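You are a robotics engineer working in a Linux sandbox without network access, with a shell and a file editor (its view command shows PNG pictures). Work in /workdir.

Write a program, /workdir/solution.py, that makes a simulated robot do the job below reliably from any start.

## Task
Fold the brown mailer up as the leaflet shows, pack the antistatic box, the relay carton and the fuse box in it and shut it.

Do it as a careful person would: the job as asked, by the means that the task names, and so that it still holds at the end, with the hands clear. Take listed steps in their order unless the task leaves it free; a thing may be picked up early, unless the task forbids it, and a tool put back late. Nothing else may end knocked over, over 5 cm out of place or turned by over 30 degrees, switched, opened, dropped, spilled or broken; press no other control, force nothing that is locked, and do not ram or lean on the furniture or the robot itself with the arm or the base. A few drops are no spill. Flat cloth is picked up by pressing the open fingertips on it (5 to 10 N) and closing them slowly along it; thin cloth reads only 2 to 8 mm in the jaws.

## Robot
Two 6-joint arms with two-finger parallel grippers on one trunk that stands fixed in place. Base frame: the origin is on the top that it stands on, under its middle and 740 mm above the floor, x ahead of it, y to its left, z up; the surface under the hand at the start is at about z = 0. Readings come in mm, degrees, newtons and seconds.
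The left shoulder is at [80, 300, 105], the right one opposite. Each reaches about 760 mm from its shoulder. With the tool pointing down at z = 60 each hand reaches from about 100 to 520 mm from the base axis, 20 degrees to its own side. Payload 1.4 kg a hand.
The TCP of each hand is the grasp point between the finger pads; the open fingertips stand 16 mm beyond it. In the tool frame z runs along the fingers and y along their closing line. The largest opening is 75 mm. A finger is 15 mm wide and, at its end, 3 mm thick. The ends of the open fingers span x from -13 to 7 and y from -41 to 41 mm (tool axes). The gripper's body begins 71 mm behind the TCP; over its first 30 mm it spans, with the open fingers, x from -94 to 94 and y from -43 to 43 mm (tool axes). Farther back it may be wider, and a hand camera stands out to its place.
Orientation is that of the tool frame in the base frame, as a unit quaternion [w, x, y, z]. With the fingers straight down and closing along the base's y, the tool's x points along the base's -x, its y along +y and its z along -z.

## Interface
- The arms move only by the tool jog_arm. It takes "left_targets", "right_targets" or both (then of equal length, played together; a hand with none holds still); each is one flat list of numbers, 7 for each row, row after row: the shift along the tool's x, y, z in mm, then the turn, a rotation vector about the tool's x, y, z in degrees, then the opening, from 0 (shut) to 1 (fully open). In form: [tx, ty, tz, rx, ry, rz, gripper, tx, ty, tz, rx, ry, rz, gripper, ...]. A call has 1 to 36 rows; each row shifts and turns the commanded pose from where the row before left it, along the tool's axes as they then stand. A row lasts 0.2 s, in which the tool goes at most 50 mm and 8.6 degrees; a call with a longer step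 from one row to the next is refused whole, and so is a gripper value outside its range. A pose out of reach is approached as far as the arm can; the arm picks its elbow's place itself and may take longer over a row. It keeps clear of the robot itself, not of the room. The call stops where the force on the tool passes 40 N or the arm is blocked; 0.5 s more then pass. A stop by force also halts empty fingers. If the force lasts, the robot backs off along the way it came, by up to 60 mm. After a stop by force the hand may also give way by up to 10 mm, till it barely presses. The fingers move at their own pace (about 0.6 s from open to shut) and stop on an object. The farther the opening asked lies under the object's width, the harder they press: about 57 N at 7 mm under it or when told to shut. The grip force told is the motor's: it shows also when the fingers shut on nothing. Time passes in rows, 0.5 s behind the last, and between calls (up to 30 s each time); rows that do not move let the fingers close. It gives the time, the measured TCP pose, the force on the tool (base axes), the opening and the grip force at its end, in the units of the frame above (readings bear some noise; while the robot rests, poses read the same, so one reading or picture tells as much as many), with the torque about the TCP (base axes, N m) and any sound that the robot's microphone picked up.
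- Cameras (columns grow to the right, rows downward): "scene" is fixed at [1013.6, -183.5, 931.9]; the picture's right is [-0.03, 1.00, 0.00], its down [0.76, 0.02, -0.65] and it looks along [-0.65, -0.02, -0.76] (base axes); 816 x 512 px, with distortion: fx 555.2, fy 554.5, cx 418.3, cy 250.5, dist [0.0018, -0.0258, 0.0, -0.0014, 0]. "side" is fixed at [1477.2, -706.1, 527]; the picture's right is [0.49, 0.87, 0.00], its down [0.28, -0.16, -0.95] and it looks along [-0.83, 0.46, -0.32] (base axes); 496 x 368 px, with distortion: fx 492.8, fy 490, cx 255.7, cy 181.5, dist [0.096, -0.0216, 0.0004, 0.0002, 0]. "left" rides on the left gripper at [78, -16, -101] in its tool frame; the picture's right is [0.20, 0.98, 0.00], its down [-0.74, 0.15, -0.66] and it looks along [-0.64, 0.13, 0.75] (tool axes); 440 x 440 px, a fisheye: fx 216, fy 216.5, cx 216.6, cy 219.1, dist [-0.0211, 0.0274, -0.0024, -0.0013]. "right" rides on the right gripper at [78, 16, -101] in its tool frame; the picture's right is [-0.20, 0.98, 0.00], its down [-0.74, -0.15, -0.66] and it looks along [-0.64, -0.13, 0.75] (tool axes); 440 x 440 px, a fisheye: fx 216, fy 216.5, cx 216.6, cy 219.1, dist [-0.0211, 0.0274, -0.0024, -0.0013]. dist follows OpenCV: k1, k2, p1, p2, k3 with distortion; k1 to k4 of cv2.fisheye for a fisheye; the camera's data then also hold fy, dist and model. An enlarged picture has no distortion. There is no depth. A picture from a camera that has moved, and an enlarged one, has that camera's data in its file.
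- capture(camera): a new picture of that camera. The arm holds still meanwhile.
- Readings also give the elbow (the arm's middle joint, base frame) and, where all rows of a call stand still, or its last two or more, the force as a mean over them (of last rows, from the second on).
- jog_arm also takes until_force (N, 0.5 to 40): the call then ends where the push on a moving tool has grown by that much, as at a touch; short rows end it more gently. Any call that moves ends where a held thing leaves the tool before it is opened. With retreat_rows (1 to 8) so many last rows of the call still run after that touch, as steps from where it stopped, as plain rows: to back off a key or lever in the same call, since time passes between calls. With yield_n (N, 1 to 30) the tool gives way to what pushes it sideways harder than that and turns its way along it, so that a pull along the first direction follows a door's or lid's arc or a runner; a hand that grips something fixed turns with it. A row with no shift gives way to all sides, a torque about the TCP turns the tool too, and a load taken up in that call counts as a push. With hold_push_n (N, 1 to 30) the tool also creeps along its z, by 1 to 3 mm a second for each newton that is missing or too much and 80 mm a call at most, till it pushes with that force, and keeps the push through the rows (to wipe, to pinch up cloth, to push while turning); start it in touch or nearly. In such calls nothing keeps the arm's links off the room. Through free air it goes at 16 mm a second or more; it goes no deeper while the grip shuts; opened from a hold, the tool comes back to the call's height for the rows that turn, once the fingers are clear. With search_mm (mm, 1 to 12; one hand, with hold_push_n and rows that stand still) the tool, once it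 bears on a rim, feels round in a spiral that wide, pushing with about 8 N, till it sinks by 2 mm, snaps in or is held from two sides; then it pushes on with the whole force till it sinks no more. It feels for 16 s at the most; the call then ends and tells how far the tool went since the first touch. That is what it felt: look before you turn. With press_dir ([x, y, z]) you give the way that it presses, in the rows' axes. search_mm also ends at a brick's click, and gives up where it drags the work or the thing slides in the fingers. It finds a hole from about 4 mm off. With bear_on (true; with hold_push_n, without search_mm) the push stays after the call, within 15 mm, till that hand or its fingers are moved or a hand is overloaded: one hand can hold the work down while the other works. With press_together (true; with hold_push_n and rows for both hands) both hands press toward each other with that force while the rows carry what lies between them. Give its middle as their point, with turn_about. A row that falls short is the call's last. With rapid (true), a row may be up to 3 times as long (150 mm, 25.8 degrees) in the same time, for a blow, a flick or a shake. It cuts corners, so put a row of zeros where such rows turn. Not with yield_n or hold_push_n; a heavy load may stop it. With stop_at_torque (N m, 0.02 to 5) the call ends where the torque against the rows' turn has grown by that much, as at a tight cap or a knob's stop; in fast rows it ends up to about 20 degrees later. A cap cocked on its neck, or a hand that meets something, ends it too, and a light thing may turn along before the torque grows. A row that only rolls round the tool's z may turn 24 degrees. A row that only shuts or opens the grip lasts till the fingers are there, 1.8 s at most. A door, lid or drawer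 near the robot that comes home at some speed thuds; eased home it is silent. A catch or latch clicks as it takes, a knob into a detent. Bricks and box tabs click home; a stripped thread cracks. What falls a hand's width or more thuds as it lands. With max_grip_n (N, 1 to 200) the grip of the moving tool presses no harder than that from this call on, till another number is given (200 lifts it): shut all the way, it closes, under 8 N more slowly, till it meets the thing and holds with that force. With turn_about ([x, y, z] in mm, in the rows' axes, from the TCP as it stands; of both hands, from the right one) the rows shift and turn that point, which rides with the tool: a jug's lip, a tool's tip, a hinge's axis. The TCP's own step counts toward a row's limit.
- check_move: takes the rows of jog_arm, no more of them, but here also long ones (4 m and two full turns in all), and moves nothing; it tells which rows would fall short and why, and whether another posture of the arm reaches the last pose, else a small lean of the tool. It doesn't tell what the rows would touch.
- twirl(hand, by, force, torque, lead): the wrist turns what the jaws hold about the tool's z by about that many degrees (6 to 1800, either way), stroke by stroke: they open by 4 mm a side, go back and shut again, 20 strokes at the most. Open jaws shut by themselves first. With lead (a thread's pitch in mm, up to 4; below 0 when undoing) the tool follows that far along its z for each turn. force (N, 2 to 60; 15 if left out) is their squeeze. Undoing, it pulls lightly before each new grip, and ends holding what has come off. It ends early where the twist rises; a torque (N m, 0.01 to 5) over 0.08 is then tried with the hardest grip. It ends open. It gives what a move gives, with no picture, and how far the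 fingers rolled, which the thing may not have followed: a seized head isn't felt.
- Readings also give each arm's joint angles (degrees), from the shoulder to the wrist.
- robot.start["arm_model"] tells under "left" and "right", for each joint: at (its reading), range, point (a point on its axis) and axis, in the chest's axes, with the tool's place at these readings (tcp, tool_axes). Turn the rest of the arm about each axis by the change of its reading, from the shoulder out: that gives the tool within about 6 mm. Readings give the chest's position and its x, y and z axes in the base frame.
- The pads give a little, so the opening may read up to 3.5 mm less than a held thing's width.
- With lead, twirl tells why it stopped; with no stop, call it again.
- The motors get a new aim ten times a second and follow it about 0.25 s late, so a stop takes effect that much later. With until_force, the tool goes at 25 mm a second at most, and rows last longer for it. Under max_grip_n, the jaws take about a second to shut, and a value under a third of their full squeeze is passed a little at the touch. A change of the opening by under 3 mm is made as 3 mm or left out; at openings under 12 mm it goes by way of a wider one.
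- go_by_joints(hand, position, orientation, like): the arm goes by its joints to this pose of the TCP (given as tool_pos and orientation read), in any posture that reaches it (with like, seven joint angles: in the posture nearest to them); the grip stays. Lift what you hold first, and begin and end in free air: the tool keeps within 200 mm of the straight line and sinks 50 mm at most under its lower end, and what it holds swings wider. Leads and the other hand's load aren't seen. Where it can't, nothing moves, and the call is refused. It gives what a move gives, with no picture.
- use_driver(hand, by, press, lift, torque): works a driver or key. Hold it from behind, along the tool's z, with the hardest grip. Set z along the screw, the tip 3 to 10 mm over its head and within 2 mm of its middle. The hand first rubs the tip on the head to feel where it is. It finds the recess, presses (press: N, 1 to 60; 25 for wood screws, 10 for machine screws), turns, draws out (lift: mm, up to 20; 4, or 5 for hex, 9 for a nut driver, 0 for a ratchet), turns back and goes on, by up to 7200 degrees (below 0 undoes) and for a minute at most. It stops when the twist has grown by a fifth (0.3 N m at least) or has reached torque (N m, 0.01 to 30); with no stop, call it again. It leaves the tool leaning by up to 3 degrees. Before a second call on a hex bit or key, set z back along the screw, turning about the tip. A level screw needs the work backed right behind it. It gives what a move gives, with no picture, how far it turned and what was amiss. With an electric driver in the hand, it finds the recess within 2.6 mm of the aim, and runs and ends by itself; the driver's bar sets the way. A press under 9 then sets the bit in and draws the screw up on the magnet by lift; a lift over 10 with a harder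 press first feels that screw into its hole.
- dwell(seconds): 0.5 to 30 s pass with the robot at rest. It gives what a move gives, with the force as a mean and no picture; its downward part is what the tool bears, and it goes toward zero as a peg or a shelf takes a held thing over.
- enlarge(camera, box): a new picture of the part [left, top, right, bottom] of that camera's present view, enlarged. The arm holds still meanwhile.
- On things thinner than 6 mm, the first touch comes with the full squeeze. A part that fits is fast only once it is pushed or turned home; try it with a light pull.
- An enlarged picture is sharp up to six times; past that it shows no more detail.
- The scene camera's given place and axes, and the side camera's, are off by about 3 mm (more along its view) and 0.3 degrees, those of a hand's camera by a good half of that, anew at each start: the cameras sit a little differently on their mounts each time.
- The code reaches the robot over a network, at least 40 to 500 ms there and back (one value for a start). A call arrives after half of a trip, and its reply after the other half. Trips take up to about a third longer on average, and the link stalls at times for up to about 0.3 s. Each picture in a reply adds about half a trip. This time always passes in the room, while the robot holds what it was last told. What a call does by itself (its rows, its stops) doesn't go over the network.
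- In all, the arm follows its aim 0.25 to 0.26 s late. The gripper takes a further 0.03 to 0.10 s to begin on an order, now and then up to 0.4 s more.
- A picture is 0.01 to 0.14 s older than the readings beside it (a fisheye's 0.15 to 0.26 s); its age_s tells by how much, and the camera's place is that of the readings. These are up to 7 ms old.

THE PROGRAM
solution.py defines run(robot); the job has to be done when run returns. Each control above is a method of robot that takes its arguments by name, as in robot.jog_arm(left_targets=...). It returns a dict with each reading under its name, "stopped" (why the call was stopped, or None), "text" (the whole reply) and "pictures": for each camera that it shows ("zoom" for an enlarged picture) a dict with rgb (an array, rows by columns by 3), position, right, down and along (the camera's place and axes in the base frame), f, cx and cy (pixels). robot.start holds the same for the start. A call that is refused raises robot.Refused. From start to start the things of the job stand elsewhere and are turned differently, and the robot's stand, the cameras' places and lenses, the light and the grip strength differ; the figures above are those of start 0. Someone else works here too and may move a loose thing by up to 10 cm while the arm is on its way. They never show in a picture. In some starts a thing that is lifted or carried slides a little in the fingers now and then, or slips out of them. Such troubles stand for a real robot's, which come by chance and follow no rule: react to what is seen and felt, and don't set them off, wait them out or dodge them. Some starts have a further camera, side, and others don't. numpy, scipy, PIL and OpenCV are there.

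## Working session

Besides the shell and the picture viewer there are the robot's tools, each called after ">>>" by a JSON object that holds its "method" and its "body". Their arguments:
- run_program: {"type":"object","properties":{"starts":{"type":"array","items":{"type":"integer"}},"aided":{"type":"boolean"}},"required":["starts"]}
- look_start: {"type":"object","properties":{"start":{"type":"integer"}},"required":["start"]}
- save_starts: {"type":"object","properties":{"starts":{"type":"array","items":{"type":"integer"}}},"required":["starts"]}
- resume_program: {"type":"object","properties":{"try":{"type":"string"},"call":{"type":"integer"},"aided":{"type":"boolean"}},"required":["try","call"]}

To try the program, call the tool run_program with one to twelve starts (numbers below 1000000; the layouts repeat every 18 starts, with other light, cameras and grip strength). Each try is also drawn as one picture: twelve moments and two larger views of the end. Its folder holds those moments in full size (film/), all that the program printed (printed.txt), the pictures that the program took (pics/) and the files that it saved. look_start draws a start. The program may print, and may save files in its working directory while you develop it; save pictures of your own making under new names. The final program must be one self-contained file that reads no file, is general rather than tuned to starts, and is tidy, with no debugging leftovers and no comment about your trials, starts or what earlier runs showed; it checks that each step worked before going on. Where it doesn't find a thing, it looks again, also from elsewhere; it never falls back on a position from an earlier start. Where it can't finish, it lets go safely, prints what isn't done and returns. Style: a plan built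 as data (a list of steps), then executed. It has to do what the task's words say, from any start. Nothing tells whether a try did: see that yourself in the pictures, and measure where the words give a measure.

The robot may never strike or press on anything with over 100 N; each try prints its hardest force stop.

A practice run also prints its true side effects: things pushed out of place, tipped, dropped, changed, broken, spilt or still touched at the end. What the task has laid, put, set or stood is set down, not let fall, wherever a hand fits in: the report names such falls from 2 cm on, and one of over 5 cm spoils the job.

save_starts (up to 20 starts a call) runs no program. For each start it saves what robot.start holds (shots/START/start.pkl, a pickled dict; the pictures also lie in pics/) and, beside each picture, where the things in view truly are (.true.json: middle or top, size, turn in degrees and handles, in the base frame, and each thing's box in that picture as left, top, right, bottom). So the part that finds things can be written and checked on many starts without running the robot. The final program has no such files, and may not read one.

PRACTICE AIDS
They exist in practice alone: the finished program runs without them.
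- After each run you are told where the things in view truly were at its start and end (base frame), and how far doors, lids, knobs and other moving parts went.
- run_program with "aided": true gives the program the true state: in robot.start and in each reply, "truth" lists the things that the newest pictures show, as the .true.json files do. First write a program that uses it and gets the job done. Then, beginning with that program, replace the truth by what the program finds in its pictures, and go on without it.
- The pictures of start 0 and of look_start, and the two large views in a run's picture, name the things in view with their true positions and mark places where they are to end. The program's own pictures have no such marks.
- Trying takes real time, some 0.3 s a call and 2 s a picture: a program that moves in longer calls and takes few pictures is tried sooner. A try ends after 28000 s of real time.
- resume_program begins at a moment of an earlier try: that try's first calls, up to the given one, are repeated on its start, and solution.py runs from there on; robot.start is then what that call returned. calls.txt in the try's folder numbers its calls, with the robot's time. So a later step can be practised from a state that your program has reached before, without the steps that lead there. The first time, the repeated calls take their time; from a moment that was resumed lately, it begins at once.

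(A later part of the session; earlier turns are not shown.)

```bash
cd /workdir; cat src/sight.py; for s in 20 21 25 26 29 24 22; do echo == $s; awk '/^#6 /{p=1} /^#7/{p=0} p' runs/065_start$s/out.txt | grep 'pry [dst13]' | cut -c1-150 | head -4; done
```

```text
from shape import *


# ---------------------------------------------------------------- seeing

class View:
    """A picture, and the place T of the camera that took it."""

    def __init__(self, picture, camera):
        self.lens, self.camera = picture, camera
        self.given = self.T = pose(picture["position"], np.c_[picture["right"], picture["down"], picture["along"]])
        self.log = np.log(cv2.GaussianBlur(picture["rgb"].astype(np.float32), (0, 0), 0.7) + 4)
        self.tint = self.log[..., [0, 2]] - self.log[..., [1]]
        self.size = np.array(self.log.shape[1::-1])

    def project(self, P, T=None):
        T, lens = self.T if T is None else T, self.lens
        x, y, z = np.moveaxis((np.asarray(P, float) - T[:3, 3]) @ T[:3, :3], -1, 0)
        if lens.get("model") == "fisheye":
            r, k = np.hypot(x, y) + 1e-9, lens["dist"]
            a = np.arctan2(r, z)
            u, v = np.array([x, y]) / r * a * (1 + k[0] * a ** 2 + k[1] * a ** 4 + k[2] * a ** 6 + k[3] * a ** 8)
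        else:
            u, v = np.clip(np.array([x, y]) / np.maximum(z, 1e-3), -1.8, 1.8)
            if lens.get("model") == "radial":
                k, r = lens["dist"], u * u + v * v
                g = 1 + k[0] * r + k[1] * r ** 2 + k[4] * r ** 3
                u, v = u * g + 2 * k[2] * u * v + k[3] * (r + 2 * u * u), v * g + k[2] * (r + 2 * v * v) + 2 * k[3] * u * v
        return np.stack([lens["f"] * u + lens["cx"], lens.get("fy", lens["f"]) * v + lens["cy"]], -1)

    def holds(self, pixels, margin=0):
        circle = self.lens.get("model") != "fisheye" or np.linalg.norm(pixels - (self.lens["cx"], self.lens["cy"]), axis=-1) < 232 - margin
        return ((pixels >= margin) & (pixels <= self.size - 1 - margin)).all(-1) & circle

    def scale(self, P):
        """Pixels per millimetre at P."""
        return self.lens["f"] / np.linalg.norm(P - self.T[:3, 3], axis=-1)


def sample(image, pixels):
    pixels = np.asarray(pixels, np.float32)
    grid = pixels if pixels.ndim == 3 else pixels[None]
    values = cv2.remap(image, grid[..., 0].copy(), grid[..., 1].copy(), cv2.INTER_LINEAR, borderMode=cv2.BORDER_REPLICATE)
    return values if pixels.ndim == 3 else values[0]


CELL = 4.0                                   # mm per cell of the map of the table top
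CORNER = np.array([-400.0, -900.0])
CELLS = lifted(np.mgrid[0:325, 0:450].reshape(2, -1).T * CELL + CORNER).reshape(325, 450, 3)


def cover(outlines):
    """The map's cells that the outlines cover."""
    mask = np.zeros(CELLS.shape[:2], np.uint8)
    for outline in outlines:
        cv2.fillPoly(mask, [np.round((outline[:, :2] - CORNER)[:, ::-1] / CELL * 16).astype(np.int32)], 1, shift=4)
    return mask


def from_above(view, image, z=0):
    pixels = view.project(CELLS + z * UP)
    return sample(image, pixels), view.holds(pixels)


def table_tint(view, M=None):
    """The table's tint in this picture: of two common tints that lie the card's tint apart (on the blank M, if given)."""
    tint, seen = from_above(view, cv2.blur(view.tint, (3, 3)))
    table = card = np.hypot(CELLS[..., 0] - 250, CELLS[..., 1]) < 550
    if M is not None:
        card = cover([apply(M, lifted(BLANK))]) > 0
        table = ~card & (cv2.dilate(card.astype(np.uint8), np.ones((41, 41))) > 0)
    bins = np.arange(-0.7, 0.5, 0.01)
    table, card = (cv2.GaussianBlur(np.histogram2d(*(tint[seen & where] - d).T, (bins, bins))[0], (0, 0), 1.5)
                   for where, d in ((table, 0), (card, CARD_TINT)))
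    return bins[list(np.unravel_index(np.argmax(table * card), table.shape))] + 0.005


def card_and_table(view):
    """Masks of what looks like card and of what looks like table."""
    tint = cv2.blur(view.tint, (3, 3)) - view.table
    to_card, to_table = np.linalg.norm(tint - CARD_TINT, axis=-1), np.linalg.norm(tint, axis=-1)
    return (to_card < np.minimum(to_table, 0.09)), (to_table < np.minimum(to_card, 0.07))


def find_table(views):
    """The corners of the least rectangle round what the views show of the table."""
    mask = 0
    for view in views:
        table, seen = from_above(view, card_and_table(view)[1].astype(np.float32))
        mask = mask | cv2.morphologyEx(((table > 0.5) & seen).astype(np.uint8), cv2.MORPH_OPEN, np.ones((7, 7)))
    _, labels, stats, _ = cv2.connectedComponentsWithStats(mask)
    large = 1 + np.flatnonzero(stats[1:, cv2.CC_STAT_AREA] > 500)
    cells = CELLS[np.isin(labels, large)][:, :2].astype(np.float32)
    return cv2.boxPoints(cv2.minAreaRect(cells)) if len(cells) else None


def front_part(table, margin):
    """The table less a margin along its rear edges, behind which the room may stand close."""
    corners = np.array(table, float)
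    for i in range(4):
        out = unit((table[i] + table[i - 1]) / 2 - table.mean(0))
        corners[[i, i - 1]] -= margin * out * (out[0] < -0.3)
    return corners


def find_blank(views):
    """The pose of the flat blank whose outline best parts card from table, and the share of it that is seen."""
    votes = 0
    for view in views:
        card, table = card_and_table(view)
        vote, seen = from_above(view, card.astype(np.float32) - table)
        votes = votes + vote * seen
    votes, best = np.clip(votes, -1, 1).astype(np.float32), (0, None)
    for yaw in range(0, 360, 3):
        outline = apply(place(0, 0, yaw), lifted(BLANK))[:, 1::-1] / CELL + 95
        inside = cv2.fillPoly(np.zeros((191, 191), np.float32), [np.round(outline * 16).astype(np.int32)], 1, shift=4)
        scores = cv2.filter2D(votes, -1, 2 * inside - cv2.dilate(inside, np.ones((13, 13))), borderType=cv2.BORDER_CONSTANT)
        cell = np.unravel_index(np.argmax(scores), scores.shape)
        if scores[cell] / inside.sum() > best[0]:
            best = (scores[cell] / inside.sum(), place(*CELLS[cell][:2], yaw))
    return best[1], best[0]


def find_item(view, item, table, z=0, near=None):
    """The pose of an item lying at height z, and the misfit (mm) of its outline; None if it isn't seen."""
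    tint = view.tint - view.table
    share = tint @ item.tint / (item.tint @ item.tint)
    stray = np.abs(tint @ [-item.tint[1], item.tint[0]]) / (item.tint @ item.tint)
    mask = ((share > 0.5) & (stray < 0.15 + 0.2 * share)).astype(np.uint8)
    above, seen = from_above(view, mask.astype(np.float32), z + item.size[2])
    allowed = seen * cover([table])
    if near is not None:
        allowed *= np.linalg.norm(CELLS[..., :2] - near[:2], axis=-1) < 160
    radius, ring = np.hypot(*item.size[:2]) / 2, np.zeros((61, 61), np.float32)
    cv2.circle(ring, (30, 30), int(radius / CELL) + 12, -1, -1)
    cv2.circle(ring, (30, 30), int(radius / CELL) + 2, 1, -1)
    scores = cv2.filter2D(above * seen, -1, ring) * cv2.erode(allowed, np.ones((7, 7)))
    cell = np.unravel_index(np.argmax(scores), scores.shape)
    if scores[cell] * CELL ** 2 < 0.08 * item.size[0] * item.size[1]:
        return None
    centre, reach = CELLS[cell] + z * UP, radius + 25
    around = view.project([centre + (reach * cos(a), reach * sin(a), h) for a in range(0, 360, 30) for h in (0, 18)])
    mask = mask * cv2.fillPoly(np.zeros_like(mask), [cv2.convexHull(np.round(around).astype(np.int32))], 1)
    _, labels, stats, _ = cv2.connectedComponentsWithStats(mask)
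    areas = stats[1:, cv2.CC_STAT_AREA]
    pixels = np.argwhere(np.isin(labels, 1 + np.flatnonzero(areas > 0.1 * areas.max())))[:, ::-1]
    ways = np.array([(cos(a), sin(a)) for a in range(0, 360, 10)])
    extent, scale = (pixels @ ways.T).max(0) + 0.3, view.scale(centre)
    posed = lambda x: pose(z * UP) @ place(*x)
    misfit = lambda x: ((view.project(apply(posed(x), item.corners)) @ ways.T).max(0) - extent) / scale
    fit = min((least_squares(misfit, [*centre[:2], yaw], max_nfev=20) for yaw in (0, 45, 90, 135)), key=lambda f: f.cost)
    return posed(fit.x), np.sqrt(np.mean(fit.fun ** 2))


RIM, RIM_NORMALS = along(BLANK, 6)


def match_blank(view, T, reach):
    """Points of the flat blank's rim, as camera T (mailer frame) sees it, with the nearest step from card to table."""
    faces_camera = ((T[:2, 3] - RIM) * RIM_NORMALS).sum(1) > 0
    points = lifted(RIM, np.where(faces_camera, 0, 3))
    pixels = view.project(points, T)
    side = view.project(points + lifted(RIM_NORMALS[:, ::-1] * (-1, 1)), T) - pixels
    side /= np.linalg.norm(side, axis=1, keepdims=True) + 1e-9
    out = side[:, ::-1] * (1, -1)
    out *= np.sign(((view.project(points + lifted(RIM_NORMALS), T) - pixels) * out).sum(1, keepdims=True))
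    steps = np.arange(-reach - 4, reach + 4.1, 0.5)
    lines = pixels[:, None] + steps[:, None] * out[:, None]
    log = np.mean([sample(view.log, lines + k * side[:, None]) for k in (-2, 0, 2)], axis=0)
    tint = log[..., [0, 2]] - log[..., [1]] - view.table
    card = tint @ CARD_TINT / (CARD_TINT @ CARD_TINT)
    slope = lambda a: gaussian_filter1d(a, 2, axis=1, order=1) * 2
    strength = (np.clip(slope(log[..., 1]), -0.05, 0.2) - 0.6 * slope(card))[:, 8:-8]
    strength *= (card[:, 2:-14] > 0.55) & (np.linalg.norm(tint[:, 16:], axis=-1) < 0.09)
    best, each = np.clip(strength.argmax(1), 1, strength.shape[1] - 2), np.arange(len(points))
    before, peak, after = (strength[each, best + k] for k in (-1, 0, 1))
    shift = steps[8 + best] + 0.25 * np.clip((before - after) / (before - 2 * peak + after - 1e-9), -2, 2)
    good = (peak > 0.06) & (peak >= np.maximum(before, after)) & view.holds(pixels, 6)
    return points[good], (pixels + shift[:, None] * out)[good], out[good]


def nudge(x):
    return pose(x[:3], rot(x[3:]))


def sight_blank(view, M, doubt):
    """The camera's pose in the frame of the flat blank and its covariance, from a guess `doubt` degrees off."""
    card, table = card_and_table(view)
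    votes, guess = card.astype(np.float32) - table, inv(M) @ view.T
    inner, outer = lifted(RIM - 7 * RIM_NORMALS), lifted(RIM + 7 * RIM_NORMALS)

    def agreement(T):
        a, b = view.project(inner, T), view.project(outer, T)
        return np.sum(np.maximum(sample(votes, a), 0) * np.maximum(-sample(votes, b), 0) * view.holds(a))

    turns = np.linspace(-doubt, doubt, 13)
    guess = max((guess @ pose(R=rot([a, b, c])) for a in turns for b in turns for c in turns[2:-2:2]), key=agreement)
    x, prior = np.zeros(6), np.array([15, 15, 15, 4, 4, 4])
    for reach in (12, 9, 6, 4, 3, 3):
        points, pixels, out = match_blank(view, guess @ nudge(x), reach)
        if len(points) < 50:
            return None
        misfit = lambda x: np.r_[((view.project(points, guess @ nudge(x)) - pixels) * out).sum(1), x / prior]
        fit = least_squares(misfit, x, loss="cauchy", f_scale=max(0.6, reach / 5), max_nfev=12)
        x = fit.x
    if np.sum(np.abs(fit.fun[:-6]) < 1) < 50:
        return None
    return guess @ nudge(x), 9 * np.linalg.inv(fit.jac.T @ fit.jac)


class Eyes:
    """The cameras, and what has been learnt of their true places and of the arms' true joint angles."""

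    def __init__(self, rig):
        self.rig, self.pictures = rig, rig.robot.start["pictures"]
        self.fixed = [c for c in ("scene", "side") if c in self.pictures]
        self.errors = {c: np.zeros(12 if c in HANDS else 6) for c in (*HANDS, *self.fixed)}
        self.tints, self.sightings, self.blanks = {c: [] for c in self.errors}, [], []

    def true_place(self, view, error):
        if view.camera in HANDS:
            arm, (q, tool) = self.rig.arm[view.camera], view.posture
            return arm.fk(q + error[6:]) @ inv(arm.fk(q)) @ view.given @ nudge(error[:6])
        p = self.pictures[view.camera]
        given = pose(p["position"], np.c_[p["right"], p["down"], p["along"]])
        return given @ nudge(error) @ inv(given) @ view.given

    def view(self, camera, picture):
        view = View(picture, camera)
        if camera in HANDS:
            view.posture = (self.rig.arm[camera].q, self.rig.arm[camera].measured)
        view.T = self.true_place(view, self.errors[camera])
        view.table = np.median(self.tints[camera], axis=0) if self.tints[camera] else table_tint(view)
        return view

    def capture(self, camera):
        return self.view(camera, self.rig.robot.capture(camera=camera)["pictures"][camera])

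    def enlarge(self, camera, points):
        """An enlarged view of a fixed camera that takes in the given points; None if it doesn't see them."""
        whole = self.view(camera, self.pictures[camera])
        pixels = whole.project(points)
        low, high = np.maximum(pixels.min(0) - 6, 0), np.minimum(pixels.max(0) + 6, whole.size)
        if (high - low).min() < 24:
            return None
        reply = self.rig.robot.enlarge(camera=camera, box=[int(v) for v in (*low, *high)])
        return self.view(camera, reply["pictures"]["zoom"])

    def calibrate(self, views, M):
        """Fit cameras, joint offsets and the blank's pose to these views of it and to the earlier ones."""
        self.blanks.append([*M[:2, 3], heading(M)])
        for view in views:
            view.table = table_tint(view, M)
            sighting = sight_blank(view, M, 2 if view.camera in self.fixed else 8)
            if sighting:
                self.tints[view.camera].append(view.table)
                slack = np.diag([0.7, 0.7, 0.7, 0.2, 0.2, 0.2]) * (view.camera in HANDS)
                weights = np.linalg.cholesky(np.linalg.inv(sighting[1] + slack ** 2)).T
                self.sightings.append((view, len(self.blanks) - 1, sighting[0], weights))
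        spread = np.concatenate([[1.5] * 3 + [0.2] * 3 + [0.8, 0.8, 0.8, 2.5, 2.5, 3] if c in HANDS else [3, 3, 8, 0.3, 0.3, 0.3]
                                 for c in self.errors])
        cuts = np.cumsum([len(e) for e in self.errors.values()])

        def misfit(x):
            *errors, blanks = np.split(x, cuts)
            errors, rows = dict(zip(self.errors, errors)), [x[:len(spread)] / spread]
            for view, blank, T, weights in self.sightings:
                D = inv(place(*blanks[3 * blank:3 * blank + 3]) @ T) @ self.true_place(view, errors[view.camera])
                rows.append(weights @ np.r_[D[:3, 3], rotvec(D[:3, :3])])
            return np.concatenate(rows)

        fit = least_squares(misfit, np.concatenate([*self.errors.values(), *self.blanks]), loss="soft_l1", f_scale=2, max_nfev=25)
        *errors, blanks = np.split(fit.x, cuts)
        self.errors, self.blanks = dict(zip(self.errors, errors)), list(blanks.reshape(-1, 3))
        self.misfit = fit.fun[len(spread):].reshape(-1, 6)
        for h in HANDS:
            self.rig.arm[h].correct(self.errors[h][6:])
        for view in views:
            view.T = self.true_place(view, self.errors[view.camera])
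            view.table = np.median(self.tints[view.camera] or [view.table], axis=0)
        return place(*self.blanks[-1])
== 20
   . pry down c192 l(57,-111,1) e(-3,-4,0) o74.2 g0 F57.3,-147.9,-0.6/56.8,-73.8,2.9  (-0.6,2.0,0.3)
   . pry shut c193 l(57,-110,1) e(-3,-3,0) o61.9 g9 F57.2,-141.4,-0.5/56.9,-79.6,2.6  (0.5,-1.9,-0.7)
   . pry 10 c194 l(56,-109,9) e(-1,1,1) o61.7 g9 F56.0,-139.3,14.2/55.7,-78.3,4.8 F=11 (0.5,-1.9,-0.7)
   . pry 35 c195 l(57,-102,18) e(-0,3,-3) o52.6 g0 F56.5,-123.8,32.9/56.5,-79.9,3.9  (0.5,-2.9,-0.7)
== 21
   . pry down c207 l(58,-107,-3) e(-2,0,-4) o74.5 g0 F58.5,-144.1,-4.8/57.7,-69.7,-0.8  (-0.1,2.0,0.5)
   . pry shut c208 l(58,-112,-4) e(-2,-5,-5) o51.6 g5 F57.8,-137.5,-4.7/57.6,-85.9,-3.0  (1.1,-2.9,-0.5)
   . pry 10 c209 l(56,-110,4) e(-2,2,-3) o50.5 g0 F56.0,-134.7,8.6/55.6,-84.8,0.3  (1.1,-2.9,-0.5)
   . pry 35 c210 l(56,-104,17) e(-1,3,-2) o50.0 g0 F56.5,-125.0,30.8/55.8,-83.5,3.0  (1.1,-2.9,-0.5)
== 25
   . pry down c163 l(59,-106,-6) e(-1,1,-6) o74.4 g0 F59.1,-142.7,-7.6/58.6,-68.4,-3.4  (0.9,0.6,-0.7)
   . pry shut c164 l(58,-110,-6) e(-2,-3,-7) o51.4 g9 F58.4,-136.0,-7.4/58.3,-84.7,-5.3  (1.0,-4.4,-0.7)
   . pry 10 c165 l(57,-108,2) e(-1,2,-5) o50.0 g0 F56.9,-132.8,6.2/56.7,-83.4,-1.6  (1.0,-4.4,-0.7)
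   . pry 35 c166 l(56,-101,15) e(-3,4,-4) o49.6 g0 F55.8,-122.0,28.4/55.5,-80.7,1.0  (1.0,-4.4,-0.7)
== 26
   . pry down c158 r(58,-108,-4) e(-2,-1,-5) o74.5 g0 F58.3,-145.2,-5.7/58.0,-70.8,-2.3  (0.5,2.0,-0.2)
   . pry shut c159 r(57,-109,-4) e(-3,-2,-5) o56.9 g8 F57.5,-137.8,-5.8/57.5,-80.9,-3.2  (0.3,-3.0,0.8)
   . pry down c178 r(60,-106,-4) e(0,1,-5) o74.5 g0 F60.7,-142.9,-6.1/59.6,-68.5,-1.9  (1.1,2.3,-0.4)
   . pry shut c179 r(60,-110,-5) e(-0,-3,-6) o55.4 g9 F59.8,-137.6,-5.8/59.4,-82.2,-3.4  (-0.1,-2.6,0.6)
== 29
   . pry down c183 r(60,-108,-2) e(0,-1,-3) o74.5 g0 F60.6,-144.8,-4.2/59.7,-70.4,-0.1  (1.3,3.1,-0.8)
   . pry shut c184 r(60,-112,-3) e(-0,-5,-4) o54.5 g9 F60.1,-138.9,-4.0/59.5,-84.5,-1.6  (1.0,-2.9,0.2)
   . pry 10 c185 r(58,-109,5) e(-1,2,-3) o50.8 g0 F58.5,-134.2,8.7/58.2,-84.0,0.9  (1.0,-2.9,0.2)
   . pry 35 c186 r(57,-103,16) e(-2,4,-3) o50.5 g0 F57.6,-123.9,30.4/57.2,-81.7,2.6  (1.0,-2.9,0.2)
== 24
   . pry down c163 l(59,-107,-2) e(-1,0,-3) o74.4 g0 F58.5,-143.9,-3.9/58.5,-69.6,-0.0  (1.2,1.6,-0.4)
   . pry shut c164 l(58,-110,-3) e(-2,-3,-4) o58.0 g10 F58.3,-139.4,-3.8/58.5,-81.5,-1.4  (2.3,-2.4,-0.4)
   . pry 10 c165 l(57,-108,7) e(-1,2,-1) o57.9 g9 F57.1,-137.0,11.5/57.2,-79.7,2.6 F=11 (2.3,-2.4,-0.4)
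   . pry 35 c166 l(58,-100,17) e(-1,5,-3) o51.8 g0 F57.8,-121.8,31.3/57.6,-78.5,3.0  (2.3,-3.4,-0.4)
== 22
   . pry down c190 r(60,-107,1) e(-0,-0,-0) o74.6 g0 F60.2,-144.5,-0.9/59.5,-70.0,2.5  (-0.4,0.9,-0.5)
   . pry shut c191 r(60,-110,1) e(-0,-2,-0) o63.4 g12 F60.1,-141.2,-0.8/59.6,-77.8,2.0  (-0.7,-5.1,0.5)
   . pry 10 c192 r(59,-108,9) e(-1,1,1) o63.0 g12 F58.9,-139.4,14.2/58.4,-77.2,4.4 F=11 (-0.7,-5.1,0.5)
   . pry 35 c193 r(59,-101,23) e(-1,2,0) o63.0 g11 F59.1,-127.7,39.9/58.1,-75.1,5.2 F=36 (-0.7,-5.1,0.5)
```

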